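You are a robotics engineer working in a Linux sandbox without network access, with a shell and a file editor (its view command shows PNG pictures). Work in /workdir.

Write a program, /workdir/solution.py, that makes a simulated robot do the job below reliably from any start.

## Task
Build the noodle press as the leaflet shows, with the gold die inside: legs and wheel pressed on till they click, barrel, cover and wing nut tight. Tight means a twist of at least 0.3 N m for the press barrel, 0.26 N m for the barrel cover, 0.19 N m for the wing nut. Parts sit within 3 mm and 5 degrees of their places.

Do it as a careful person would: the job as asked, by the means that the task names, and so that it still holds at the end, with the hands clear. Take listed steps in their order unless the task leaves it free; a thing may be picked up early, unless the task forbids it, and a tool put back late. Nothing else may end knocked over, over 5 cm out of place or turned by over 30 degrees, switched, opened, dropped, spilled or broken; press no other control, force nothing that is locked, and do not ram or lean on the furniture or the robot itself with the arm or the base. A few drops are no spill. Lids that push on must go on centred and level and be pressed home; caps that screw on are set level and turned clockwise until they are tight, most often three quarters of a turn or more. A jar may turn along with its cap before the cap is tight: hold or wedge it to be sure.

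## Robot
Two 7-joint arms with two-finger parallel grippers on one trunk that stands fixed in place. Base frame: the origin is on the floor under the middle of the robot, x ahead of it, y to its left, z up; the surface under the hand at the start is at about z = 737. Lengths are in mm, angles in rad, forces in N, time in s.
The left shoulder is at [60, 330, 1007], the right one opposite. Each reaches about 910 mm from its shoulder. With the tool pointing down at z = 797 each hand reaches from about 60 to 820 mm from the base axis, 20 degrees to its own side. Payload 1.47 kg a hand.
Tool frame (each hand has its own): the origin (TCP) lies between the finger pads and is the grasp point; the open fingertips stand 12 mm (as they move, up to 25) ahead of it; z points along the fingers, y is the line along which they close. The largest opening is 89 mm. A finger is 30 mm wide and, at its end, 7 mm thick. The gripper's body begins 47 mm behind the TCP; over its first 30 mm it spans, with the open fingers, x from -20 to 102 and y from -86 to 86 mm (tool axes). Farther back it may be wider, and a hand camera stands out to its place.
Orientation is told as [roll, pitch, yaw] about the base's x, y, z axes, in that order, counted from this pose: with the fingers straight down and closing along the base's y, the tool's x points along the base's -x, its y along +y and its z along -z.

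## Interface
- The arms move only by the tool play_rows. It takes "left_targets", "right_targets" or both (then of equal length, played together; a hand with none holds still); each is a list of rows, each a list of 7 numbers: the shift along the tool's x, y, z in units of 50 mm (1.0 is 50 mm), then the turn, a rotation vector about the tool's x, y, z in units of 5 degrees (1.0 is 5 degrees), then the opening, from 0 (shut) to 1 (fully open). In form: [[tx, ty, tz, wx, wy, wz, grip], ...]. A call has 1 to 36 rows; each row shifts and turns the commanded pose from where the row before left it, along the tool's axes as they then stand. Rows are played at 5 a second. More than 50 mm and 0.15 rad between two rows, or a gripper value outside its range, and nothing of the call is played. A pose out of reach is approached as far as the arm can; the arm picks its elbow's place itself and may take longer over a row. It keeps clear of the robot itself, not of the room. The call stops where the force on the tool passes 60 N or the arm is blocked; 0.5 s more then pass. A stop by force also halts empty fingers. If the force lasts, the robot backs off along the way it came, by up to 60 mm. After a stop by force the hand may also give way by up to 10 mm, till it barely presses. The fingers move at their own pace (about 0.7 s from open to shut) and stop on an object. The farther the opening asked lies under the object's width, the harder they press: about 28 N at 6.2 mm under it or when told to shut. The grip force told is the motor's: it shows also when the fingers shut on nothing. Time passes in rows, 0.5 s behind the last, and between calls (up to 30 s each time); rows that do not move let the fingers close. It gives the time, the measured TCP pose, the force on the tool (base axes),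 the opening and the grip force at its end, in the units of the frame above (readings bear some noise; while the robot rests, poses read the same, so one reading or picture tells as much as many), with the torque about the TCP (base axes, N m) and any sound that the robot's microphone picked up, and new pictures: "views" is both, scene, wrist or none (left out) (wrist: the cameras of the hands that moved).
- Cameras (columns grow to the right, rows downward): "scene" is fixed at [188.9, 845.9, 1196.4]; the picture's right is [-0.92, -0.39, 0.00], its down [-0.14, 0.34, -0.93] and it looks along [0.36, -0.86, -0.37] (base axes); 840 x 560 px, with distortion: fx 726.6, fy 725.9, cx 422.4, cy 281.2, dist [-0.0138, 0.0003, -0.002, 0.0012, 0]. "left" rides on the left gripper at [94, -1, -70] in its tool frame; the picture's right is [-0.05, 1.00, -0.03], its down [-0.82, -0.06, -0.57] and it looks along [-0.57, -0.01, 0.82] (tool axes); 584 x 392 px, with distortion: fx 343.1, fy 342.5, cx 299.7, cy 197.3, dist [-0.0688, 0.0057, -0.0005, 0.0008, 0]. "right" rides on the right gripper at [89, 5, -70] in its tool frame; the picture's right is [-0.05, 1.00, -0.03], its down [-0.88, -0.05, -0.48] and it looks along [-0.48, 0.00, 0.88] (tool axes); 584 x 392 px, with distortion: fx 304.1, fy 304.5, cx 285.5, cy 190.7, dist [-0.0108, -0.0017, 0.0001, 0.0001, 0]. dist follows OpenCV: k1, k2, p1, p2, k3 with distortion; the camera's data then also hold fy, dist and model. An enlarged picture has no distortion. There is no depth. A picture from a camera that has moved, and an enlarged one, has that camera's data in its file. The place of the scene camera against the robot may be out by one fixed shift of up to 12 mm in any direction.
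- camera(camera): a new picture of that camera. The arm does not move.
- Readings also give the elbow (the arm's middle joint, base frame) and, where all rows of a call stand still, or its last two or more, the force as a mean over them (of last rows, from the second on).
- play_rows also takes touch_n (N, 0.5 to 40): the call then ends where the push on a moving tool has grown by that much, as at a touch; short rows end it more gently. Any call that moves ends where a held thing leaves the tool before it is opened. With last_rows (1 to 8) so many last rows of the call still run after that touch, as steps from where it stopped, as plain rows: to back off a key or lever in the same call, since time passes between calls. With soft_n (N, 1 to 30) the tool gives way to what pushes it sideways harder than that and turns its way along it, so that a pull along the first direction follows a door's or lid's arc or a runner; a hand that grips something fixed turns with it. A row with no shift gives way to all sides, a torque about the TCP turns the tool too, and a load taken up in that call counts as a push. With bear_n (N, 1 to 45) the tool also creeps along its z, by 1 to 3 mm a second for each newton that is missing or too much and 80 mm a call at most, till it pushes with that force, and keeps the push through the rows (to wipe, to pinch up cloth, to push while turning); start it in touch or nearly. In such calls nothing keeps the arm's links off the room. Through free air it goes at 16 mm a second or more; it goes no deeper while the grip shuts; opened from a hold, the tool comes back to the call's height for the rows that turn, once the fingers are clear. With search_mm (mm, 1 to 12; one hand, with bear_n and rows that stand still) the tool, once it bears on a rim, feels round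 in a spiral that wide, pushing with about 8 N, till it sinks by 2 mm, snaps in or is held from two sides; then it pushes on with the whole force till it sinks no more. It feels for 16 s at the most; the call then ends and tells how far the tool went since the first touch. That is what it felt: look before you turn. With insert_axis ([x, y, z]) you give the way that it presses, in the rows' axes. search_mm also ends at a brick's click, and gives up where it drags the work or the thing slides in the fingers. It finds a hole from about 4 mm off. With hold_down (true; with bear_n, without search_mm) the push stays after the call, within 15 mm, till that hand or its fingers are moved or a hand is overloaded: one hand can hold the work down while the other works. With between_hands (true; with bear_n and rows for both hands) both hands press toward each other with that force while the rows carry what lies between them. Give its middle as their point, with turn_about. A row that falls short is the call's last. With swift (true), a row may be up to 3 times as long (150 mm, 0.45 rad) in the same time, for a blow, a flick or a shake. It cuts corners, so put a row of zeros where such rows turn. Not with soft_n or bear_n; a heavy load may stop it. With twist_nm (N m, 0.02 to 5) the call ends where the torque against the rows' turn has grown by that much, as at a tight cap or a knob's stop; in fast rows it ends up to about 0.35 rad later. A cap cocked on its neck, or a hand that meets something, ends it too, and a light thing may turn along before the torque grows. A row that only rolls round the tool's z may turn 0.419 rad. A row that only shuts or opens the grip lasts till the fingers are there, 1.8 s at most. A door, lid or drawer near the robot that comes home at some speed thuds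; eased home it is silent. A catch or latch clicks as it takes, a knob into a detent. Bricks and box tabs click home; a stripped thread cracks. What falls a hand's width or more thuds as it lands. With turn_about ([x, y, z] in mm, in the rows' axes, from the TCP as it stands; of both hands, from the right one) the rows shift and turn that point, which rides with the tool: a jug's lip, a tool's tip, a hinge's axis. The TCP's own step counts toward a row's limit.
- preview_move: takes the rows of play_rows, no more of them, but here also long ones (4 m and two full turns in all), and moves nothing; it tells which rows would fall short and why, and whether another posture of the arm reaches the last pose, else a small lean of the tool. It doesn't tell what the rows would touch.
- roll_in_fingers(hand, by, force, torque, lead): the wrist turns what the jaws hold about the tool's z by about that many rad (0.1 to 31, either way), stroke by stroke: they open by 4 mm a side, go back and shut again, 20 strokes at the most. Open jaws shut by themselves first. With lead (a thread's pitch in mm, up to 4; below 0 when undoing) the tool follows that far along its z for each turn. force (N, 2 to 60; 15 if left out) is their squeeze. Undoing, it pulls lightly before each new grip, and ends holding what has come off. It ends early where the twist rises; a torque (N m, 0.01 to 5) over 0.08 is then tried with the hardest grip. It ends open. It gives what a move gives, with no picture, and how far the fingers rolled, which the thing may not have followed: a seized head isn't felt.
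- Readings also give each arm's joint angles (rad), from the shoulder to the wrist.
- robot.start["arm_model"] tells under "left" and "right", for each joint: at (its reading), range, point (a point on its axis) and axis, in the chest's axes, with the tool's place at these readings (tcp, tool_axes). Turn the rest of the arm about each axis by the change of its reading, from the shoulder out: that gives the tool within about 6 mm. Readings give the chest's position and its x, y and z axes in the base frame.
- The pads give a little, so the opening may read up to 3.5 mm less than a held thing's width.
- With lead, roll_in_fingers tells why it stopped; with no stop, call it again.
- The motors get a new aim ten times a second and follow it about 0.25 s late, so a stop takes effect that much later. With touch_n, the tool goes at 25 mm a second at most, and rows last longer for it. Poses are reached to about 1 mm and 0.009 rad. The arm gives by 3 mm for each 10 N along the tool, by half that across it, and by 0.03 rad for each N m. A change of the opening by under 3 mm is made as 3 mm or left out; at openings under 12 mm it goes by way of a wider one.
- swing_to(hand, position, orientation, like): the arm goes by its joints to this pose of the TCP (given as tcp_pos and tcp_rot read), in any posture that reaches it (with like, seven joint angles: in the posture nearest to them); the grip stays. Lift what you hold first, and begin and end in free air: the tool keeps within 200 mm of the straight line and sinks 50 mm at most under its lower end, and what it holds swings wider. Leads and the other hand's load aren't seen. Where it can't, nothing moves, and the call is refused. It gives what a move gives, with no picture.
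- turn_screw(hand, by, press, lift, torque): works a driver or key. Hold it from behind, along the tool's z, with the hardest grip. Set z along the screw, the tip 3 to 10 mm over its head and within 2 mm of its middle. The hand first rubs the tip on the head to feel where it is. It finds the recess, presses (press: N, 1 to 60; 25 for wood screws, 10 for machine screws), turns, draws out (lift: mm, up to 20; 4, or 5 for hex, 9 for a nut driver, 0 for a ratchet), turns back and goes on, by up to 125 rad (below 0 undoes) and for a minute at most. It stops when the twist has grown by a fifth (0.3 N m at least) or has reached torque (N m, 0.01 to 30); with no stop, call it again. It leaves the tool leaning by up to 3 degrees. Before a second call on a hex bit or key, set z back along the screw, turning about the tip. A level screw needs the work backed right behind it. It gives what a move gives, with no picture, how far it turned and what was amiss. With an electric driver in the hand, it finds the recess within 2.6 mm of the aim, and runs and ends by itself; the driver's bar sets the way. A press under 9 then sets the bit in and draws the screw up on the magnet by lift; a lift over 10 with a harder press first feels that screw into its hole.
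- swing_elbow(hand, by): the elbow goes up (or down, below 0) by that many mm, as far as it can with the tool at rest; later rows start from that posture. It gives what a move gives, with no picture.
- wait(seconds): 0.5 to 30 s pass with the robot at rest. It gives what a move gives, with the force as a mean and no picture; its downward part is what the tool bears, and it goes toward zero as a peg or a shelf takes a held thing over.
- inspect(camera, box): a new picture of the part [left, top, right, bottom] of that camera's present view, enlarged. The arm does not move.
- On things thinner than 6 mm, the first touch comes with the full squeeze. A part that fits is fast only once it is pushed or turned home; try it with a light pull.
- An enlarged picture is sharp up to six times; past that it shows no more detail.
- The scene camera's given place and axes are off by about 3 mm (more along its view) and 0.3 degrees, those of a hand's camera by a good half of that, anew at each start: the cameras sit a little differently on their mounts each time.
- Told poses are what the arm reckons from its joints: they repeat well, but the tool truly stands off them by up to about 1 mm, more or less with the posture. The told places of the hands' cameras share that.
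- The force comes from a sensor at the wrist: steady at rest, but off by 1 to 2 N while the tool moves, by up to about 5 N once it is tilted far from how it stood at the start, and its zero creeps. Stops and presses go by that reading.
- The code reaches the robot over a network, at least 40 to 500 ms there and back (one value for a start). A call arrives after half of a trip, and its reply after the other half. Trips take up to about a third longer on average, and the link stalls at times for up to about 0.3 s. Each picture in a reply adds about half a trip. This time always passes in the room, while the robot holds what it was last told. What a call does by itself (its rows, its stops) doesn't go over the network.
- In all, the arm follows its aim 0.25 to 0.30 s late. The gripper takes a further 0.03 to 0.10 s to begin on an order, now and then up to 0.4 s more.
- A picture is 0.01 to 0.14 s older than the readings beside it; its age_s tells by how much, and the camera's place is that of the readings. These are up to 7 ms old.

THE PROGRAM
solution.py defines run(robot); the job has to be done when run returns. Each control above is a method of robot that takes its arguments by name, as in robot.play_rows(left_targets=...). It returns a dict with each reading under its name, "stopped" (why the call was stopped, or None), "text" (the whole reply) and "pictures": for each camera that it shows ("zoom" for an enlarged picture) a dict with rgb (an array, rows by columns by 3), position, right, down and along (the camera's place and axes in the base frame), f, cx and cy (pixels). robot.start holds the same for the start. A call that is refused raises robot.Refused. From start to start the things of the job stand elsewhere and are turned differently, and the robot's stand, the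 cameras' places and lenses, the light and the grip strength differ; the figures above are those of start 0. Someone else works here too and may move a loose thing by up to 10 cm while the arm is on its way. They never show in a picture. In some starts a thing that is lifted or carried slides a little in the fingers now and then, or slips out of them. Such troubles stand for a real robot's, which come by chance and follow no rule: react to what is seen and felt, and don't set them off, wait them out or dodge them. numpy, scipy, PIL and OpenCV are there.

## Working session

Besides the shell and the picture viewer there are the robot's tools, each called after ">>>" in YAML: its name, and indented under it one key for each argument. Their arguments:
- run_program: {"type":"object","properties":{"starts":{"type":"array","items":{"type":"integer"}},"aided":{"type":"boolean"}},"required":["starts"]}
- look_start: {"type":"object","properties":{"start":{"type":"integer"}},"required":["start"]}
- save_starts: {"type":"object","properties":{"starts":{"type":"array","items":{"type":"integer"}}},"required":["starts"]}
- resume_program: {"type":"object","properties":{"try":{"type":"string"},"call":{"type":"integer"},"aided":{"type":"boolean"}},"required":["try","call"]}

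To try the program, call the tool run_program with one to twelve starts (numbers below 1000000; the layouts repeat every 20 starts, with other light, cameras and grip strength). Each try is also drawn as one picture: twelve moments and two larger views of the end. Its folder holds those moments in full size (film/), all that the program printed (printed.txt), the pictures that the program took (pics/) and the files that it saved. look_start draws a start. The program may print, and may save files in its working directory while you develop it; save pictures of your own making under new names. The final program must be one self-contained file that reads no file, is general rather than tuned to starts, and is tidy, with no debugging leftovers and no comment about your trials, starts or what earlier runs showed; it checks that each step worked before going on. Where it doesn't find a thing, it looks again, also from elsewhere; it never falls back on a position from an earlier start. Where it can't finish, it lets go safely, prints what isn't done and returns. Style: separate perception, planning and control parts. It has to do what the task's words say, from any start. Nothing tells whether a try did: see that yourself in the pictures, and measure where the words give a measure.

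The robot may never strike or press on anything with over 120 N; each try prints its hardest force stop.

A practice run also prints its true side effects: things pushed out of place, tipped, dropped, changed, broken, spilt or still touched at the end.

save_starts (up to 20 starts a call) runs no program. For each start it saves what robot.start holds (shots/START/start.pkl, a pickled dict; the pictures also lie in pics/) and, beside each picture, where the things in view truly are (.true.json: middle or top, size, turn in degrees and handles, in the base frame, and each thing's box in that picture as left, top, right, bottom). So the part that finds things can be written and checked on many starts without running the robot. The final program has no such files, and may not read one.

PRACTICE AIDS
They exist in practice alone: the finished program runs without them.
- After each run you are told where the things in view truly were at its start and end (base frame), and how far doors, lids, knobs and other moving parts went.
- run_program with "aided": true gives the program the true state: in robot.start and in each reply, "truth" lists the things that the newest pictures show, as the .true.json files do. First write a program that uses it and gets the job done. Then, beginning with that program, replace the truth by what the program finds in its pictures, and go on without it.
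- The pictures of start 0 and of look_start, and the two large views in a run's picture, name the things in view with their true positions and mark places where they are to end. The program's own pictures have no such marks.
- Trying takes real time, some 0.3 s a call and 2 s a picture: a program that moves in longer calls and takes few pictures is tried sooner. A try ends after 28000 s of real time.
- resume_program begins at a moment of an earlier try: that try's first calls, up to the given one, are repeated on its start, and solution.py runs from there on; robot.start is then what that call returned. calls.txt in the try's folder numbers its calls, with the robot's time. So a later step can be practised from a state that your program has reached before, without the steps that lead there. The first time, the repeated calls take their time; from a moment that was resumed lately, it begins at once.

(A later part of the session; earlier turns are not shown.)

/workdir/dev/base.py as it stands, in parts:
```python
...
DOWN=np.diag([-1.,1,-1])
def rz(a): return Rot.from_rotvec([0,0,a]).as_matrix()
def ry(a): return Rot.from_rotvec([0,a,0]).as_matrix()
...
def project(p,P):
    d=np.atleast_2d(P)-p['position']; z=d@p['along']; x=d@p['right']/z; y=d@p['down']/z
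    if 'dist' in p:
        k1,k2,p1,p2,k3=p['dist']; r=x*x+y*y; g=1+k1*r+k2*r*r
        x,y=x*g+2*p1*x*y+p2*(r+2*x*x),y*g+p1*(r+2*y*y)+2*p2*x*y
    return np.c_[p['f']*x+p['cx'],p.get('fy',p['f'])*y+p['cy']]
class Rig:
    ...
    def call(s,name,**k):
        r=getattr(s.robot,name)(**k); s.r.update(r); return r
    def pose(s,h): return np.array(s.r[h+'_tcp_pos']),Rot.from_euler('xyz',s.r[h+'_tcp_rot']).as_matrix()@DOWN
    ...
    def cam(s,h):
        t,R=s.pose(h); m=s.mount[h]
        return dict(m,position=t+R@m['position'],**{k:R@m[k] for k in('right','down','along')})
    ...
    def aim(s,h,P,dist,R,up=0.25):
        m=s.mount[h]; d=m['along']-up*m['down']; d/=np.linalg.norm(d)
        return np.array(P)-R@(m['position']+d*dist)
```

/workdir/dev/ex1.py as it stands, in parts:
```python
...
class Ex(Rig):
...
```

```bash
cd /workdir && cat dev/lib.py dev/base.py dev/ex1.py dev/mont.py dev/m.py dev/truths.py dev/p.sh
```

```text
import glob,pickle,sys,time,json,os
sys.path.insert(0,'/workdir/dev')
from mont import mont
from truths import truth
for _f in sorted(glob.glob('/workdir/src/*.py')): exec(compile(open(_f).read(),_f,'exec'))
np.set_printoptions(precision=2,suppress=True,linewidth=170)
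def campose(p):
    u,_,v=np.linalg.svd(np.c_[p['right'],p['down'],p['along']]); return Pose(np.array(p['position'],float),u@v)
def draw(view,things,others=(),k=1,crop=None,shift=False):
    im=cv2.resize(view.rgb,None,fx=k,fy=k,interpolation=cv2.INTER_CUBIC)
    for t in things:
        P,T=t.edges(view.camera.p,[*[o for o in others if o is not t],*view.fingers])
        if not len(P): continue
        u,n=view.trace(t,P,T)
        if shift: u=u+view.best_shift(u,n,6)
        o,w=view.match(u,n); z=view.pixels_per_mm(t.middle)
        for a,b,c in zip(u,o,w):
            if abs(a).max()<5000: cv2.circle(im,tuple(np.rint((a+.5)*k-.5).astype(int).tolist()),1 if k>1 else 0,(0,255,0) if c>0 and abs(b)<max(1,.3*z) else (255,0,255),-1)
    if crop:
        c=view.project(things[0].middle)*k; r=things[0].extent*view.pixels_per_mm(things[0].middle)*k*1.15
        M=np.array([[1,0,r-c[0]],[0,1,r-c[1]]])*crop/2/r; im=cv2.warpAffine(im,M,(crop,crop),flags=cv2.INTER_AREA)
    return im
def logviews(run,tag,cal=None):
    L=pickle.load(open(f'/workdir/runs/{run}/log.pkl','rb')); cal=cal or pickle.load(open('/workdir/dev/cal7.pkl','rb'))
    return [View(p,campose(p)@Pose(cal[h][:3],turn(cal[h][3:]))) for t,h,p,_ in L if t==tag]
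def section(v,t,r,h0,h1,res):
    ex=unit(np.cross(t.middle-v.camera.p,t.pose.axis)); xs=np.arange(-r,r,res); hs=np.arange(h1,h0,-res)
    P=t.pose.p+t.scale*(xs[None,:,None]*ex+hs[:,None,None]*t.pose.axis); u=v.project(P).astype(np.float32)
    im=cv2.remap(v.rgb,u[...,0],u[...,1],cv2.INTER_CUBIC); im=(255*(im/255.)**.75).astype(np.uint8)
    for s in t.shape.solids:
        if isinstance(s,Lathe):
            for a,b in s.profile:
                for sg in(-1,1): cv2.circle(im,(int((sg*a+r)/res+.5),int((h1-b)/res+.5)),1,(0,255,0),-1)
    return im
def xray(t,V,r0,r1,h0,h1,res=.15):
    rs=np.arange(r0,r1,res); hs=np.arange(h1,h0,-res); a=np.linspace(0,2*np.pi,72,endpoint=False); M=0
    for v in V:
        P,T=t.edges(v.camera.p); u,n=v.trace(t,P,T)
        tt=fit(t,[v],freedom([1,1,.01],0,axes=turn_onto(Z,unit(t.middle-v.camera.p))),reach=1.5,slack=.01)
        Rr,H,A=np.meshgrid(rs,hs,a); P=np.c_[(Rr*np.cos(A)).ravel(),(Rr*np.sin(A)).ravel(),H.ravel()]; T=np.c_[-np.sin(A).ravel(),np.cos(A).ravel(),0*H.ravel()]
        u,n=v.trace(tt,P,T); M=M+v.support(u,n,.9).reshape(Rr.shape).mean(2)/len(V)
    M=ndimage.gaussian_filter(M,.7); pk=np.argwhere((M==ndimage.maximum_filter(M,(7,5)))&(M>.27)); pk=sorted(pk.tolist(),key=lambda q:-M[q[0],q[1]])[:12]
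    return ' '.join('(%.1f,%.1f):%.2f'%(rs[j],hs[i],M[i,j]) for i,j in pk)
import numpy as np, cv2, pickle, time
from scipy.spatial.transform import Rotation as Rot
DOWN=np.diag([-1.,1,-1])
def rz(a): return Rot.from_rotvec([0,0,a]).as_matrix()
def ry(a): return Rot.from_rotvec([0,a,0]).as_matrix()
def rx(a): return Rot.from_rotvec([a,0,0]).as_matrix()
def project(p,P):
    d=np.atleast_2d(P)-p['position']; z=d@p['along']; x=d@p['right']/z; y=d@p['down']/z
    if 'dist' in p:
        k1,k2,p1,p2,k3=p['dist']; r=x*x+y*y; g=1+k1*r+k2*r*r
        x,y=x*g+2*p1*x*y+p2*(r+2*x*x),y*g+p1*(r+2*y*y)+2*p2*x*y
    return np.c_[p['f']*x+p['cx'],p.get('fy',p['f'])*y+p['cy']]
class Rig:
    def __init__(s,robot):
        s.robot=robot; s.r=dict(robot.start); s.grip={'left':1.,'right':1.}; s.log=[]
        s.mount={}
        for h in ('left','right'):
            p=robot.start['pictures'].get(h) if robot.start.get('pictures') else None
            if p is None: p=s.call('camera',camera=h)['pictures'][h]
            t,R=s.pose(h)
            s.mount[h]=dict(p,position=R.T@(p['position']-t),**{k:R.T@p[k] for k in('right','down','along')})
    def call(s,name,**k):
        r=getattr(s.robot,name)(**k); s.r.update(r); return r
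    def pose(s,h): return np.array(s.r[h+'_tcp_pos']),Rot.from_euler('xyz',s.r[h+'_tcp_rot']).as_matrix()@DOWN
    def rows(s,h,pos,R,grip=None,step=45,turn=.14):
        p0,R0=s.pose(h); g=s.grip[h] if grip is None else grip; s.grip[h]=g
        w=Rot.from_matrix(R0.T@R).as_rotvec(); d=np.array(pos)-p0
        n=int(max(1,np.ceil(np.linalg.norm(d)/step),np.ceil(np.linalg.norm(w)/turn)))
        return [[*((R0@Rot.from_rotvec(w*i/n).as_matrix()).T@d/n/50).tolist(),*(w/n/np.radians(5)).tolist(),g] for i in range(n)]
    def go(s,h,pos,R,grip=None,step=45,turn=.14,show=True,**k):
        rows=s.rows(h,pos,R,grip,step,turn)
        for i in range(0,len(rows),36):
            r=s.call('play_rows',**{h+'_targets':rows[i:i+36]},**k)
        p,Q=s.pose(h)
        if show: print('go',h,np.round(pos,1),'err',np.round(p-pos,1),np.round(Rot.from_matrix(Q@R.T).as_rotvec(),3),r['stopped'],r['clock'],r[h+'_contact_force'],r[h+'_joint angles'],r[h+'_grip_width'])
        return r
    def cam(s,h):
        t,R=s.pose(h); m=s.mount[h]
        return dict(m,position=t+R@m['position'],**{k:R@m[k] for k in('right','down','along')})
    def zoom(s,h,P,rad,tag=''):
        c=s.cam(h) if h!='scene' else s.scene; u=project(c,P)[0]; q=rad*c['f']/((np.array(P)-c['position'])@c['along'])
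        H,W=c['rgb'].shape[:2]
        b=[int(max(0,u[0]-q)),int(max(0,u[1]-q)),int(min(W,u[0]+q)),int(min(H,u[1]+q))]
        r=s.call('inspect',camera=h,box=b); p=r['pictures']['zoom']
        s.log.append((tag,h,p,s.pose(h) if h!='scene' else None)); return p
    def aim(s,h,P,dist,R,up=0.25):
        m=s.mount[h]; d=m['along']-up*m['down']; d/=np.linalg.norm(d)
        return np.array(P)-R@(m['position']+d*dist)
D=np.pi/180
def tip(w): return 12+np.sqrt(55**2-(35.465-(88.8-w)/2)**2)-42.04
class Ex(Rig):
    def __init__(s,robot):
        super().__init__(robot); s.cmd={h:Rig.pose(s,h) for h in('left','right')}
        s.grip={h:(0 if robot.start[h+'_grip_force']>10 else robot.start[h+'_grip_width']/88.8) for h in s.cmd}
    def yaw(s,h):
        q=s.r[h+'_joint angles']; p,R=s.cmd[h]; sg=1 if h=='left' else -1
        y=np.arctan2(-R[0,1],R[1,1]); guess=np.arctan2(p[1]-sg*330,p[0]-60)+sg*(q[6]+np.pi)
        return y+2*np.pi*np.round((guess-y)/2/np.pi), np.arctan2(R[2,0],-R[2,2])
    def mv(s,h,pos,yaw=None,lean=None,w=None,step=45,turn=.14,hold=0,say='',about=None,**k):
        p0,R0=s.cmd[h]; y0,l0=s.yaw(h); y1=y0 if yaw is None else yaw*D; l1=l0 if lean is None else lean*D
        if lean is None: l1=round(l0/D/5)*5*D
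        if w is not None: s.grip[h]=w/88.8
        pos=p0 if pos is None else np.array(pos,float)
        n=int(max(1,np.ceil(np.linalg.norm(pos-p0)/step),np.ceil(np.hypot(y1-y0,l1-l0)/turn)))
        rows=[]; p,R=p0,R0
        for i in range(1,n+1):
            t=i/n; q=p0+(pos-p0)*t; Q=rz(y0+(y1-y0)*t)@ry(l0+(l1-l0)*t)@DOWN
            if about is not None: q=about+rz((y1-y0)*t)@(q-about)
            rows.append([*(R.T@(q-p)/50).tolist(),*(Rot.from_matrix(R.T@Q).as_rotvec()/5/D).tolist(),min(1,s.grip[h])]); p,R=q,Q
        rows+=[[0,0,0,0,0,0,min(1,s.grip[h])]]*hold
        for i in range(0,len(rows),36):
            r=s.call('play_rows',**{h+'_targets':rows[i:i+36]},**k)
            if r['stopped']: break
        m,M=s.pose(h); s.cmd[h]=(p,R)
        if r['stopped'] or 'bear_n' in k or 'soft_n' in k: s.cmd[h]=(m,M)
        elif np.linalg.norm(r[h+'_contact_force'])<4 and (np.linalg.norm(m-p)>1.6 or np.linalg.norm(M-R)>.018): s.cmd[h]=(m,M)
        if say or r['stopped'] or np.linalg.norm(m-p)>2: s.say(h,say,r,'err',np.round(m-p,1))
        return r
    def say(s,h,tag,r,*a):
        ex={k:v for k,v in r.items() if not k.startswith(('left_','right_','chest')) and k not in('text','truth','pictures','clock') and v is not None and 'joints allow' not in k}
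        print(r['clock'],tag,r[h+'_tcp_pos'],r[h+'_tcp_rot'],*a,'F',r[h+'_contact_force'],'T',r[h+'_wrist_torque'],'w',r[h+'_grip_width'],r[h+'_grip_force'],ex)
    def still(s,h,n,say='',**k):
        r=s.call('play_rows',**{h+'_targets':[[0,0,0,0,0,0,min(1,s.grip[h])]]*n},**k)
        if 'bear_n' in k or r['stopped']:
            m,M=s.pose(h); s.cmd[h]=(m,M)
        if say: s.say(h,say,r)
        return r
    def up(s,h,z=1030,**k): return s.mv(h,[*s.cmd[h][0][:2],z],**k)
    def watch(s,h,P,lean=-35,d=340):
        sg=1 if h=='left' else -1; R=rz(sg*290*D)@ry(lean*D)@DOWN
        s.mv(h,s.aim(h,P,d,R,0.0),sg*290,lean,88.8)
    def pick(s,h,c,ztip,w,yaw,sq=0,op=12,ztop=900):
        s.mv(h,[c[0],c[1],max(ztop,s.cmd[h][0][2])],yaw,0,min(88.8,w+op)); s.mv(h,[c[0],c[1],ztip+tip(w)+30],hold=1)
        s.mv(h,[c[0],c[1],ztip+tip(w)],step=5,touch_n=6,say='down'); s.mv(h,None,w=sq,hold=2,say='shut')
        s.up(h,ztip+tip(w)+20,step=6); s.up(h,ztop,say='lift')
    def tr(s,n):
        print('   truth',[(t['centre'],t['yaw'],t['tilt'],{k:v for k,v in t.items() if k not in('name','centre','size','yaw','tilt','foot_top_z','box')}) for t in s.r.get('truth',[]) if t['name']==n and (n!='press leg' or t['centre'][1]<30)])
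    def shots(s,h,n,P,rad):
        for c in (h,'left' if h=='right' else 'right'):
            try: s.zoom(c,P,rad,n)
            except s.robot.Refused as e: print(e)
        s.tr(n); pickle.dump(s.log,open('log.pkl','wb'))
S=1.177; B=np.array([520.9,-51,772.]); RB=rz(-93.95*D)
def bp(x,y,z=0): return B+RB@np.array([x,y,z])*S
def put(g,h,n,P,above,w,yaw,H,rad,bear=0,search=0,op=10,gap=18,ztop=900):
    z=P[2]+above+tip(w)
    g.mv(h,[P[0],P[1],max(g.cmd[h][0][2],z+gap)],yaw); g.mv(h,[P[0],P[1],z+gap],hold=5,say=n+' hover')
    g.shots(h,n,P+[0,0,gap+H/2-5],rad)
    g.mv(h,[P[0],P[1],z-6],step=1.5,touch_n=3,say='touch (aim %.1f)'%z); g.still(h,3,'rest')
    if search: g.still(h,10,'search',bear_n=bear,search_mm=search)
    elif bear: g.still(h,15,'bear',bear_n=bear)
    if bear: g.still(h,2,'after'); g.mv(h,g.cmd[h][0]+np.array(g.r[h+'_contact_force'])*[.15,.15,.3],hold=2,say='ease')
    if op:
        g.mv(h,None,w=w+op,say='open'); g.up(h,max(ztop,z+80),hold=3); g.shots(h,n,P+[0,0,H/2],rad)
import pickle,cv2,numpy as np,json
def mont(ims,cols,path,scale=1):
    ims=[cv2.resize(i,None,fx=scale,fy=scale,interpolation=cv2.INTER_AREA if scale<1 else cv2.INTER_CUBIC) for i in ims]
    h=max(i.shape[0] for i in ims); w=max(i.shape[1] for i in ims)
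    rows=(len(ims)+cols-1)//cols
    M=np.zeros((rows*h,cols*w,3),np.uint8)
    for k,i in enumerate(ims):
        M[k//cols*h:k//cols*h+i.shape[0],k%cols*w:k%cols*w+i.shape[1]]=i
    cv2.imwrite(path,M[...,::-1])
if __name__=='__main__':
    D=[pickle.load(open(f'shots/{s}/start.pkl','rb')) for s in range(20)]
    mont([cv2.putText(d['pictures']['scene']['rgb'].copy(),str(s),(10,50),0,2,(255,255,0),3) for s,d in enumerate(D)],4,'pics/m_scene.png',0.55)
    for s in range(20):
        T={}
        for c in ['scene','left','right']:
            for t in json.load(open(f'shots/{s}/pics/000_{c}.true.json'))['things']:
                T[(t['name'],tuple(t['centre']))]=t
        print(s, D[s]['left_tcp_pos'],D[s]['right_tcp_pos'],D[s]['pictures']['scene']['position'],[D[s]['pictures'][c]['f'] for c in ['scene','left','right']])
        if s<4:
          for k in sorted(T): t=T[k]; print('   ',t['name'],t['centre'],t['size'],t['yaw'],t['tilt'],t['foot_top_z'],[x for x in t if x not in('name','centre','size','yaw','tilt','foot_top_z','box')])
import sys,glob,cv2
sys.path.insert(0,'/workdir/dev')
from mont import mont
cols=int(sys.argv[1]); scale=float(sys.argv[2]); fs=[]
for g in sys.argv[3:]: fs+=sorted(glob.glob(g))
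import os
mont([cv2.putText(cv2.imread(f)[...,::-1].copy(),'/'.join(f.split('/')[-3::2]),(5,18),0,0.6,(255,255,0),2) for f in fs],cols,'/workdir/pics/m.png',scale)
import json
def truth(s):
    T={}
    for c in ['scene','left','right']:
        for t in json.load(open(f'/workdir/shots/{s}/pics/000_{c}.true.json'))['things']:
            T[(t['name'],tuple(t['centre']))]=t
    return [T[k] for k in sorted(T)]
if __name__=='__main__':
  for n in ['press barrel','wing nut','catch bowl','barrel cover','hand wheel','press piston','collar plate']:
    print(n)
    print(' | '.join(f"{s}: {[int(x) for x in t['centre']]} y{t['yaw']:.0f} t{t['tilt']}" for s in range(20) for t in truth(s) if t['name']==n))
  print([ (s,[t['size'][0] for t in truth(s) if t['name']=='collar plate'], len(truth(s))) for s in range(20)])
  print([(s,t['name'],t['tilt']) for s in range(20) for t in truth(s) if t['tilt'] and t['name'] not in('press barrel','wing nut')])
sed -E "s/, 'stopped in row[^}]*//; s/\] \[[^]]*\] (err|F)/] \1/; s/; the commanded pose is now the measured one/ =meas/; s/'stopped': .stopped in row//; s/\{\}//g; s/the force on the tool changed by as much as was asked; the commanded pose now lies on the row's line, as far along as the tool got/TOUCH/" $1
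```

```bash
cd /workdir && ls runs/*/ | head -80; python dev/m.py 3 0.85 'start0/pics/000_left.png' 'start0/pics/000_right.png' 'shots/1/pics/000_left.png' 'shots/1/pics/000_right.png' 'shots/10/pics/000_left.png' 'shots/10/pics/000_right.png'; cat dev/cad.py; cat dev/ortho.py
```

```text
runs/002_start1/:
pics

runs/003_start0/:
calls.txt
film
film.png
pics
printed.txt
solution.py

runs/005_start0/:
calls.txt
film
film.png
pics
printed.txt
solution.py

runs/006_start0/:
calls.txt
film
film.png
log.pkl
pics
printed.txt
solution.py

runs/007_start2/:
calls.txt
film
film.png
log.pkl
pics
printed.txt
solution.py

runs/008_start2/:
calls.txt
film
film.png
log.pkl
pics
printed.txt
solution.py

runs/009_start2/:
calls.txt
film
film.png
log.pkl
pics
printed.txt
solution.py

runs/010_start2/:
calls.txt
film
film.png
log.pkl
pics
printed.txt
solution.py
from lib import *
FLAT=Pose(R=np.c_[X,Z,-Y])
def tune(make,p,sets,steps=(.6,.3,.15,.1),spread=None,fixed=()):
    p=dict(p); spread=freedom([1,1,.4],0,.03) if spread is None else spread
    for st in steps:
        S=make(p); obs=[]
        for pose,V in sets:
            f=fit(Thing(S,pose,1.177),V,spread,reach=3,slack=.25)
            for v in V: obs.append((v,fit(f,[v],freedom([1,1,.01],0,axes=turn_onto(Z,unit(f.middle-v.camera.p))),reach=1,slack=.01)))
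        def sc(p):
            S=make(p); a=[]
            for v,t in obs:
                t=replace(t,shape=S); u,n=v.trace(t,*t.edges(v.camera.p,v.fingers)); k=v.shows(u); o,w=v.match(u[k],n[k]); a.append(w*np.exp(-.5*(o/max(.8,st*v.pixels_per_mm(t.middle)))**2))
            return np.concatenate(a).mean()
        b=sc(p)
        for k in p:
            if k in fixed: continue
            for d in(st,-st):
                while True:
                    q=dict(p); q[k]=round(p[k]+d,2); s=sc(q)
                    if s<=b+3e-4: break
                    p,b=q,s
    print(S.name,round(b,2),p,f.pose.p,turn_vector(f.pose.R)/DEG); return [draw(v,[replace(t,shape=make(p))],k=2,crop=400) for v,t in obs]
def P(x,y,z,yaw=0): return Pose(np.array([x,y,z],float),turn(Z*yaw*DEG))
if __name__=='__main__':
  ims=[]
  mk=lambda p:Shape('base',[Slab(rounded_box(p['x0'],p['x1'],-p['y'],p['y'],p['c']),p['lo'],0,[(*c,p['hole']) for c in CORNERS]),Lathe([(p['a'],0),(p['b'],0),(p['b'],p['h']),(p['a2'],p['h'])])]+[Lathe([(p['pa'],0),(p['pb'],0),(p['pb'],p['ph']),(p['pa2'],p['ph'])],(p['px'],s*p['py'])) for s in(1,-1)],3)
  ims+=tune(mk,dict(x0=-64,x1=108,y=58.5,c=10,lo=-11,hole=5.1,a=22.6,a2=23.3,b=25.3,h=3,pa=18.5,pa2=20.3,pb=22.3,ph=3,px=80,py=30),[(P(520.9,-51,772,-93.95),logviews('007_start2','base')[::3])])[:1]
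  mk=lambda p:Shape("plate", [Slab(rounded_box(-p['w'],p['w'],-p['w'],p['w'],p['c']), p['lo'], p['t'], [(*c, p['hole']) for c in CORNERS]+[(0,0,16.6)]),Lathe([(16.6,p['t']),(p['r'],p['t']),(p['r'],16.2),(p['r2'],17),(20.4,17),(19.6,16.2),(19.6,p['l']),(16.6,p['l'])])], 2.5)
  ims+=tune(mk,dict(w=50,c=8,lo=0,t=7.5,hole=3.7,r=24.3,r2=23.7,l=13.3),[(P(568.3,144,770,-3),logviews('007_start2','collar plate')),(P(521.3,-51.5,831,-4),logviews('009_start2','collar plate')[2:])])[-2:]
  def mk(p):
    w=[(p['x%d'%i],p['z%d'%i]) for i in range(6)]
    return Shape('nut',[Lathe([(p['i'],0),(p['r']-.7,0),(p['r'],.7),(p['r'],p['h']),(p['i'],p['h'])])]+[Slab(w,-p['t'],p['t'],frame=Pose(R=turn(Z*a))@FLAT) for a in(0,np.pi)],.8)
  R=turn(Z*15*DEG)@turn(X*np.pi/2)
  ims+=tune(mk,dict(i=4,r=6.6,h=8.5,t=1.5,x0=6,z0=2.5,x1=11.5,z1=6,x2=15.5,z2=13,x3=14.5,z3=17.5,x4=10.5,z4=16.5,x5=5.5,z5=8.5),[(Pose(np.array([447,-245,766.5])-R[:,2]*10.3,R),logviews('007_start2','wing nut'))],spread=freedom(1,.05,.05))[:3]
  mk=lambda p:Shape("wheel", [Lathe([(30.4,p['lo']),(33,p['lo']),(34.9,p['lo']+2.2),(34.9,p['hi']-2.2),(33,p['hi']),(30.4,p['hi']),(28.3,p['hi']-2.2),(28.3,p['lo']+2.2)]),Lathe([(3.7,0),(11.6,0),(11.6,17.3),(10.9,18.2),(4.8,18.2),(3.7,17)])]+[Slab(rounded_box(11.6,28.3,-p['w'],p['w'],0)[::5],p['a'],p['b'],frame=Pose(R=turn(Z*k*np.pi/2))) for k in range(4)], 2)
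  ims+=tune(mk,dict(lo=0,hi=9,w=3,a=1.5,b=6.5),[(P(451.5,-369.7,759,94),logviews('007_start2','hand wheel'))])[:1]
  mk=lambda p:Shape("bowl", [Lathe([(0,0),(p['f'],0),(p['f'],p['fh']),(p['k'],p['kh']),(31.5,p['kh']),(31.5,28.8),(30.8,29.5),(p['t'],29.5),(28.9,28.9),(28.9,p['ih']),(p['b'],p['bh']),(0,p['bh'])])], 2)
  ims+=tune(mk,dict(f=22,fh=5,k=31,kh=20,t=29.5,ih=19.6,b=19,bh=4.7),[(P(658.2,296,759),logviews('007_start2','catch bowl')),(P(521,-51,772),logviews('008_start2','catch bowl')[2:]),(P(521,-51,789.5),logviews('008_start2','catch bowl')[:2])])[-1:]
  mk=lambda p:Shape("barrel", [Lathe([(25,0),(p['r'],0),(p['r'],p['h']),(p['r2'],p['h2']),(p['t'],p['h2']),(p['t'],p['H']-.7),(p['t']-.7,p['H']),(18.6,p['H']),(17.7,p['H']-.9),(17.7,17),(25,17)])], 2)
  ims+=tune(mk,dict(r=27.4,h=18.8,r2=26.7,h2=19.8,t=21.1,H=73),[(P(550.5,-252,759),logviews('007_start2','press barrel')),(P(521.5,-51.5,869),logviews('009_start2','press barrel')[:2])])[-1:]
  mk=lambda p:Shape("piston", [Lathe([(0,0),(17,0),(17,p['h']-.6),(16.4,p['h']),(p['r'],p['h']),(p['r'],p['s']),(p['q'],p['s']),(p['q'],p['H']-1),(p['e'],p['H']),(0,p['H'])])], 1.2)
  ims+=tune(mk,dict(h=11.5,r=5,s=75.5,q=3.3,e=2.4,H=108),[(P(552.7,-316.4,759),logviews('007_start2','press piston'))],spread=freedom([1,1,.01],0))[:1]
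  mk=lambda p:Shape("leg", [Lathe([(0,0),(p['a']-1,0),(p['a'],1),(p['a'],p['b']),(p['r'],p['b']),(p['r'],p['s']),(p['q'],p['s']),(p['q'],65.7),(1.9,66.9),(0,66.9)])], 1)
  V=logviews('008_start2','press leg')
  ims+=tune(mk,dict(a=4.4,b=9,r=6.55,s=58.4,q=2.95),[(P(376.3,215.5,759),logviews('007_start2','press leg')),(P(563.5,-102,779.7),V[:2]),(P(564.5,-102,761.6),V[2:4])])[5:6]
  mk=lambda p:Shape("cover", [Lathe([(21.6,0),(p['r'],0),(p['r'],p['h']-.7),(p['r']-.6,p['h']),(p['b'],p['h']),(p['b'],p['H']-.6),(p['b']-.6,p['H']),(6.1,p['H']),(5.6,p['H']-.6),(5.6,10),(21.6,10)])], 1.5)
  ims+=tune(mk,dict(r=24.6,h=13.4,b=9.9,H=21.7),[(P(562.2,-417.2,759),logviews('007_start2','barrel cover'))])[:1]
  mont(ims,4,'pics/m.png')
import sys; sys.path.insert(0,'/workdir/dev')
from base import *
from mont import mont
def ortho(p,o,ex,ey,w,h,res,grid=0):
    xs=np.arange(-w,w,res); ys=np.arange(h,-h,-res)
    X,Y=np.meshgrid(xs,ys)
    P=np.array(o)+X.reshape(-1,1)*np.array(ex)+Y.reshape(-1,1)*np.array(ey)
    u=project(p,P).reshape(*X.shape,2).astype(np.float32)
    im=cv2.remap(p['rgb'],u[...,0],u[...,1],cv2.INTER_CUBIC)
    if grid:
        o2=im.copy()
        for v in np.arange(-(w//grid)*grid,w,grid):
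            c=int(round((v+w)/res)); cv2.line(o2,(c,0),(c,9999),(0,255,255),1); cv2.putText(im,'%g'%v,(c+1,10),0,.35,(0,255,0)); cv2.putText(o2,'%g'%v,(c+1,10),0,.35,(0,255,0))
        for v in np.arange(-(h//grid)*grid,h,grid):
            c=int(round((h-v)/res)); cv2.line(o2,(0,c),(9999,c),(0,255,255),1); cv2.putText(im,'%g'%v,(1,c-1),0,.35,(0,255,0)); cv2.putText(o2,'%g'%v,(1,c-1),0,.35,(0,255,0))
        im=cv2.addWeighted(im,.75,o2,.25,0)
    return im
```

View /workdir/start0/pics/000_scene.png

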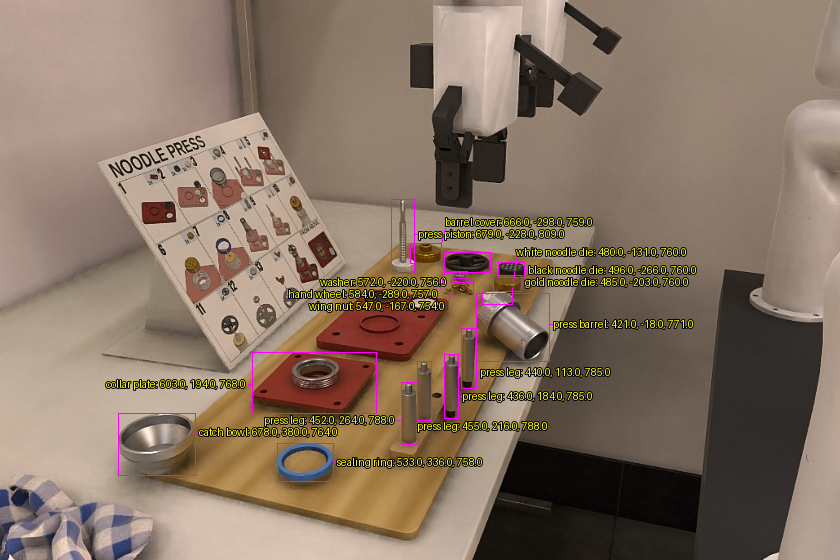

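View /workdir/pics/m.png

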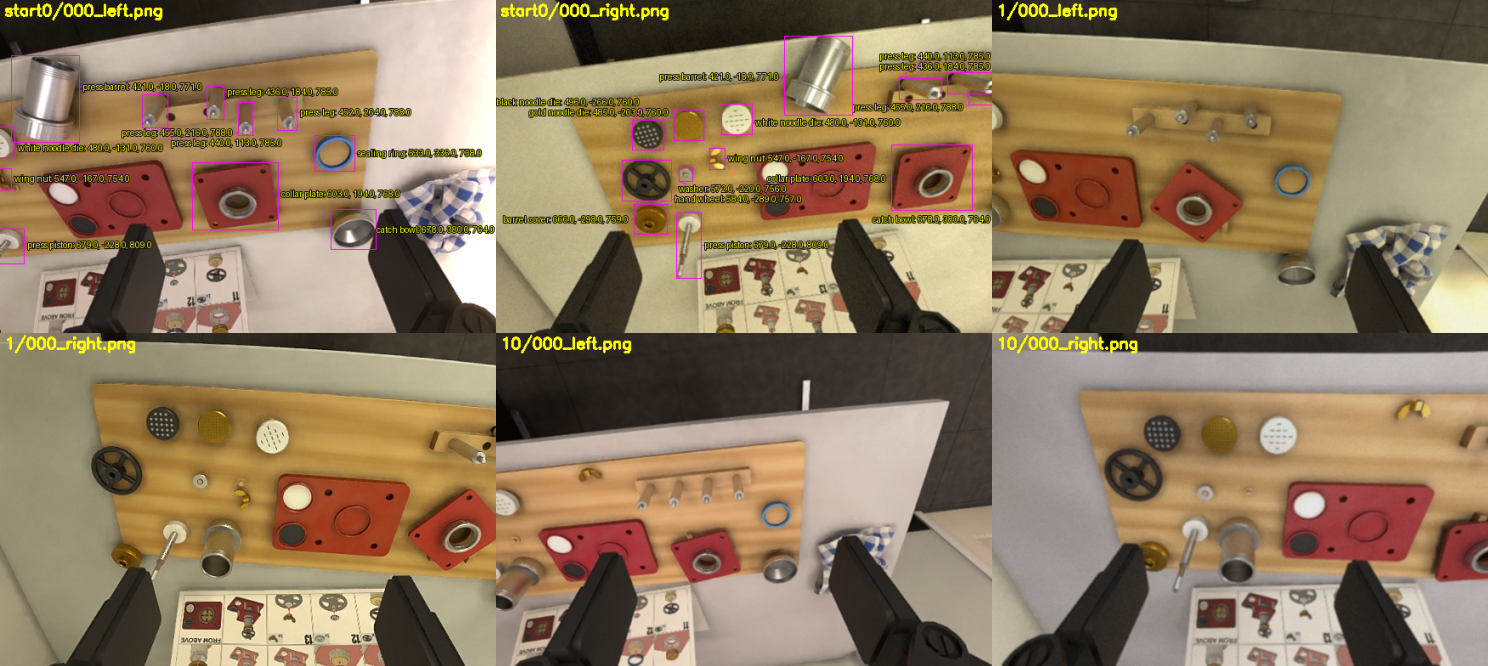

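```bash
cd /workdir && cat > dev/a.py <<'E'
from lib import *
d=pickle.load(open('shots/0/start.pkl','rb'))
print(d['arm_model'])
print([k for k in d])
for s in range(0,40,3):
    d=pickle.load(open(f'shots/{s}/start.pkl','rb'))
    print(s,d['left_tcp_pos'],d['left_tcp_rot'],d['left_joint angles'],d['right_tcp_pos'],d['right_joint angles'])
L=pickle.load(open('runs/006_start0/log.pkl','rb'))
print([(i,t,h) for i,(t,h,p,_) in enumerate(L)])
E
python dev/a.py; ls runs/007_start2/pics | head; cat runs/007_start2/pics/$(ls runs/007_start2/pics | grep zoom.json | head -1); df -h /workdir | tail -1
```

```text
{'left': {'at': [1.21772, -0.58975, -0.7285, 2.23821, -0.38642, 1.38143, -2.48535], 'range': [[-3.05433, 3.05433], [-2.02458, 2.05949], [-3.05433, 3.05433], [-0.05236, 3.15905], [-3.05433, 3.05433], [-1.65806, 3.10669], [-3.05433, 3.05433]], 'point': [[60.0, 330.0, 0.0], [60.0, 330.0, 0.0], [3.6, 482.9, 243.5], [47.7, 464.4, 265.3], [342.7, 274.1, 271.2], [342.7, 274.1, 271.2], [402.9, 227.7, 174.2]], 'axis': [[0.0, 0.0, -1.0], [0.9383, 0.3459, 0.0], [0.1924, -0.5218, -0.8311], [0.5088, 0.7772, -0.3702], [-0.7781, 0.5992, 0.1885], [0.6101, 0.7923, -0.0002], [0.0003, -0.0001, 1.0]], 'slides': [False, False, False, False, False, False, False], 'tcp': [402.9, 227.8, 24.4], 'tool_axes': [[-1.0, -0.0001, 0.0003], [-0.0001, 1.0, 0.0001], [-0.0003, 0.0001, -1.0]]}, 'right': {'at': [1.13045, -0.20996, -0.59481, 1.9696, -0.11659, 1.34617, -2.57157], 'range': [[-3.05433, 3.05433], [-2.02458, 2.05949], [-3.05433, 3.05433], [-0.05236, 3.15905], [-3.05433, 3.05433], [-1.65806, 3.10669], [-3.05433, 3.05433]], 'point': [[60.0, -330.0, 0.0], [60.0, -330.0, 0.0], [34.0, -385.3, 286.6], [78.7, -359.3, 295.6], [378.8, -176.9, 295.1], [378.8, -176.9, 295.1], [442.7, -135.4, 198.3]], 'axis':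 [[0.0, 0.0, 1.0], [-0.9046, 0.4263, 0.0], [-0.0889, -0.1886, 0.978], [-0.5157, 0.8488, 0.1168], [0.8198, 0.5285, -0.2206], [-0.5412, 0.8409, 0.0034], [0.0, 0.0041, -1.0]], 'slides': [False, False, False, False, False, False, False], 'tcp': [442.7, -134.8, 48.5], 'tool_axes': [[-1.0, -0.0018, 0.0], [-0.0018, 1.0, 0.0041], [0.0, 0.0041, -1.0]]}}
['stopped', 'text', 'clock', 'left_tcp_pos', 'left_tcp_rot', 'left_contact_force', 'left_wrist_torque', 'left_grip_width', 'left_grip_force', 'left_joint angles', 'left_elbow', 'right_tcp_pos', 'right_tcp_rot', 'right_contact_force', 'right_wrist_torque', 'right_grip_width', 'right_grip_force', 'right_joint angles', 'right_elbow', 'chest position', 'chest axes', 'pictures', 'arm_model']
0 [402.9, 227.9, 1031.6] [0.0, 0.0, 0.0] [1.218, -0.59, -0.728, 2.238, -0.386, 1.382, -2.485] [442.7, -135.0, 1055.5] [1.131, -0.209, -0.595, 1.969, -0.117, 1.346, -2.571]
3 [387.5, 55.7, 1058.0] [-0.002, 0.0, 0.0] [0.653, -0.178, 0.04, 1.972, 0.007, 1.347, -2.45] [462.1, -393.0, 1048.2] [-1.045, -0.356, 0.757, 2.058, 0.248, 1.354, 2.766]
6 [438.1, 148.0, 1062.2] [-0.002, 0.002, -0.004] [0.853, -0.218, -0.363, 1.983, -0.075, 1.365, -2.63] [414.8, -205.5, 1052.4] [1.571, -0.693, -0.904, 2.117, -0.525, 1.504, -2.309]
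9 [456.8, 73.7, 992.0] [0.0, 0.0, 0.0] [0.428, -0.007, 0.147, 1.976, 0.0, 1.173, -2.569] [393.0, -293.4, 1089.6] [1.183, -0.728, -0.712, 2.117, -0.452, 1.616, -2.55]
12 [446.6, 121.6, 1034.0] [0.0, 0.0, 0.0] [0.698, -0.138, -0.19, 1.997, -0.028, 1.281, -2.625] [515.5, -342.3, 1031.2] [1.592, -0.604, -1.292, 1.908, -0.583, 1.447, -2.704]
15 [371.5, 123.5, 1076.8] [0.0, 0.002, 0.0] [0.761, -0.36, -0.145, 2.08, -0.049, 1.417, -2.508] [539.9, -249.4, 1007.2] [1.963, -0.642, -1.457, 1.847, -0.649, 1.415, -2.489]
18 [439.8, 303.1, 1050.5] [0.0, -0.004, -0.002] [1.501, -0.848, -0.974, 2.087, -0.672, 1.609, -2.445] [436.8, -152.8, 1009.2] [1.161, -0.26, -0.654, 2.131, -0.168, 1.223, -2.56]
21 [389.4, 42.0, 1088.8] [0.0, 0.0, 0.002] [0.632, -0.138, 0.08, 1.841, 0.01, 1.438, -2.431] [542.8, -364.5, 1035.1] [1.765, -0.773, -1.356, 1.772, -0.75, 1.573, -2.655]
24 [430.9, 169.2, 1034.0] [0.0, 0.0, 0.0] [0.904, -0.281, -0.436, 2.11, -0.122, 1.29, -2.625] [369.7, -127.6, 1086.4] [0.993, -0.391, -0.33, 2.061, -0.126, 1.452, -2.442]
27 [408.8, 216.1, 1092.8] [0.0, 0.0, 0.0] [1.026, -0.454, -0.546, 2.044, -0.23, 1.496, -2.599] [439.7, -145.2, 1053.1] [1.143, -0.243, -0.613, 1.998, -0.143, 1.344, -2.564]
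30 [422.7, 186.5, 1003.7] [-0.001, 0.003, 0.002] [1.276, -0.422, -0.778, 2.218, -0.305, 1.248, -2.496] [443.7, -131.8, 1055.0] [1.011, -0.185, -0.485, 1.962, -0.087, 1.344, -2.588]
33 [377.0, 105.4, 1075.4] [0.002, 0.0, -0.002] [0.878, -0.314, -0.22, 2.04, -0.07, 1.408, -2.463] [434.5, -160.0, 1013.4] [1.161, -0.288, -0.656, 2.138, -0.183, 1.237, -2.559]
36 [522.8, 20.6, 994.1] [0.0, 0.0, 0.0] [0.162, 0.312, 0.504, 1.606, -0.157, 1.264, -2.447] [403.2, -326.1, 1070.3] [1.323, -0.88, -0.834, 2.135, -0.611, 1.667, -2.499]
39 [442.7, 136.7, 1063.0] [0.001, 0.0, 0.0] [0.833, -0.182, -0.33, 1.948, -0.061, 1.367, -2.621] [430.4, -170.0, 1004.5] [1.161, -0.319, -0.672, 2.183, -0.209, 1.22, -2.553]
[(0, 'side', 'left'), (1, 'side', 'left'), (2, 'side0', 'left'), (3, 'own', 'right'), (4, 'front1.00', 'left'), (5, 'own', 'right'), (6, 'front0.75', 'left'), (7, 'own', 'right'), (8, 'front0.50', 'left'), (9, 'own', 'right'), (10, 'front0.25', 'left'), (11, 'own', 'right'), (12, 'front0.00', 'left')]
000_left.json
000_left.png
000_right.json
000_right.png
000_scene.json
000_scene.png
003_zoom.json
003_zoom.png
007_zoom.json
007_zoom.png
{"position": [456.5, -11.9, 1056.4], "right": [0.2605, 0.965, -0.0307], "down": [0.8198, -0.2044, 0.535], "along": [0.51, -0.1645, -0.8443], "f": 656.7, "cx": 293.7, "cy": 363.3, "age_s": 0.02}/dev/vda        252G  1.8G   80G   3% /
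```

```bash
cd /workdir && cat > dev/ex2.py <<'E'
import json
def run(robot):
    t0=time.time(); g=Ex(robot); meta=[]
    T={}
    def note(r):
        for t in r.get('truth',[]): T[(t['name'],tuple(np.round(np.array(t['centre'])/5)))]=t
    note(robot.start)
    def insp(h,box,tag):
        r=g.call('inspect',camera=h,box=[float(b) for b in box]); p=dict(r['pictures']['zoom']); note(r)
        p['png']=cv2.imencode('.png',p.pop('rgb'))[1]
        meta.append((tag,h,p,g.pose(h),g.r[h+'_grip_width']))
    def at(h,P,rad,tag):
        c=g.cam(h); u=project(c,P)[0]; q=rad*c['f']/((np.array(P)-c['position'])@c['along']); q=min(q,194)
        u=np.clip(u,[1.5*q,q],[583-1.5*q,391-q]); insp(h,[u[0]-1.5*q,u[1]-q,u[0]+1.5*q,u[1]+q],tag)
    def tiles(h,tag):
        for j in range(3):
            for i in range(3): insp(h,[i*187,j*125.5,i*187+209,j*125.5+140],tag)
    get=lambda n:[t for t in T.values() if t['name']==n]
    pl=np.array(get('collar plate')[0]['centre']); legs=np.mean([t['centre'] for t in get('press leg')],0); dies=np.mean([t['centre'] for t in T.values() if 'die' in t['name']],0)
    ring=np.array([(legs[0]+dies[0])/2+135,(legs[1]+dies[1])/2,pl[2]-8])
    def swing(h,pos,yaw,lean):
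        sg=1 if h=='left' else -1; R=rz(yaw*D)@ry(lean*D)@DOWN; sh=np.array([60,330*sg,1007.]); pos=np.array(pos,float)
        for _ in range(5):
            w=pos-247*R[:,2]-sh; a=w-R[:,2]*(w@R[:,2]); w=w-76*a/np.linalg.norm(a)
            if np.linalg.norm(w)>625: pos[:2]-=w[:2]/np.linalg.norm(w[:2])*(np.linalg.norm(w)-624)
        hd=np.arctan2(w[1],w[0]); j7=(sg*(yaw*D-hd))%(2*np.pi)-np.pi; far=(np.linalg.norm(w)-400)/250
        c0=g.r['clock']
        try: r=g.call('swing_to',hand=h,position=pos.tolist(),orientation=Rot.from_matrix(R@DOWN).as_euler('xyz').tolist(),like=[-sg*hd,-.2+far,0,2-1.4*far,0,1.4,float(np.clip(j7,-3,3))])
        except robot.Refused as e: print('refused',h,pos,yaw,lean,e); return
        g.cmd[h]=g.pose(h); print('swing',h,pos.round(),yaw,lean,round(r['clock']-c0,1),'hd',round(-sg*hd,2),round(j7,2),r[h+'_joint angles'],r['stopped'],np.round(g.pose(h)[0]-pos,1))
    for h,sg in(('left',1),('right',-1)): swing(h,ring+[-140,200*sg,310],25*sg,0)
    g.call('wait',seconds=.5)
    for h in('left','right'):
        tiles(h,'A')
        p,R=g.pose(h)
        for sy in(1,-1): at(h,p+R@[3,sy*47,0],27,'finger')
    for h,sg in(('left',1),('right',-1)):
        R=rz(np.pi)@ry(25*D)@DOWN
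        swing(h,ring+[120,200*sg,370]-R@[92,0,-70],180*sg,25)
    g.call('wait',seconds=.5)
    for h in('left','right'): tiles(h,'B')
    print('survey done',g.r['clock'],time.time()-t0)
    for n,rad in(('wing nut',32),('press barrel',65)):
        if not get(n): continue
        t=get(n)[0]; c=np.array(t['centre'])
        if n=='press barrel' and t['tilt']<30: continue
        h='left' if c[1]>60 else 'right'; sg=1 if h=='left' else -1; o='left' if sg<0 else 'right'
        if abs(g.pose(o)[0][1]-c[1])<330: swing(o,[400,-sg*400,1080],-sg*180,0)
        for yaw in(120,220):
            R=rz(sg*yaw*D)@ry(10*D)@DOWN; swing(h,g.aim(h,c,285,R,0),sg*yaw,10); g.call('wait',seconds=.5); at(h,c,rad,n)
    pickle.dump(dict(log=meta,truth=list(T.values()),start={k:v for k,v in robot.start.items()}),open('survey.pkl','wb'))
    print('done',g.r['clock'],time.time()-t0,t0)
E
cat dev/base.py dev/ex1.py dev/ex2.py > solution.py
```

```text
(no output)
```

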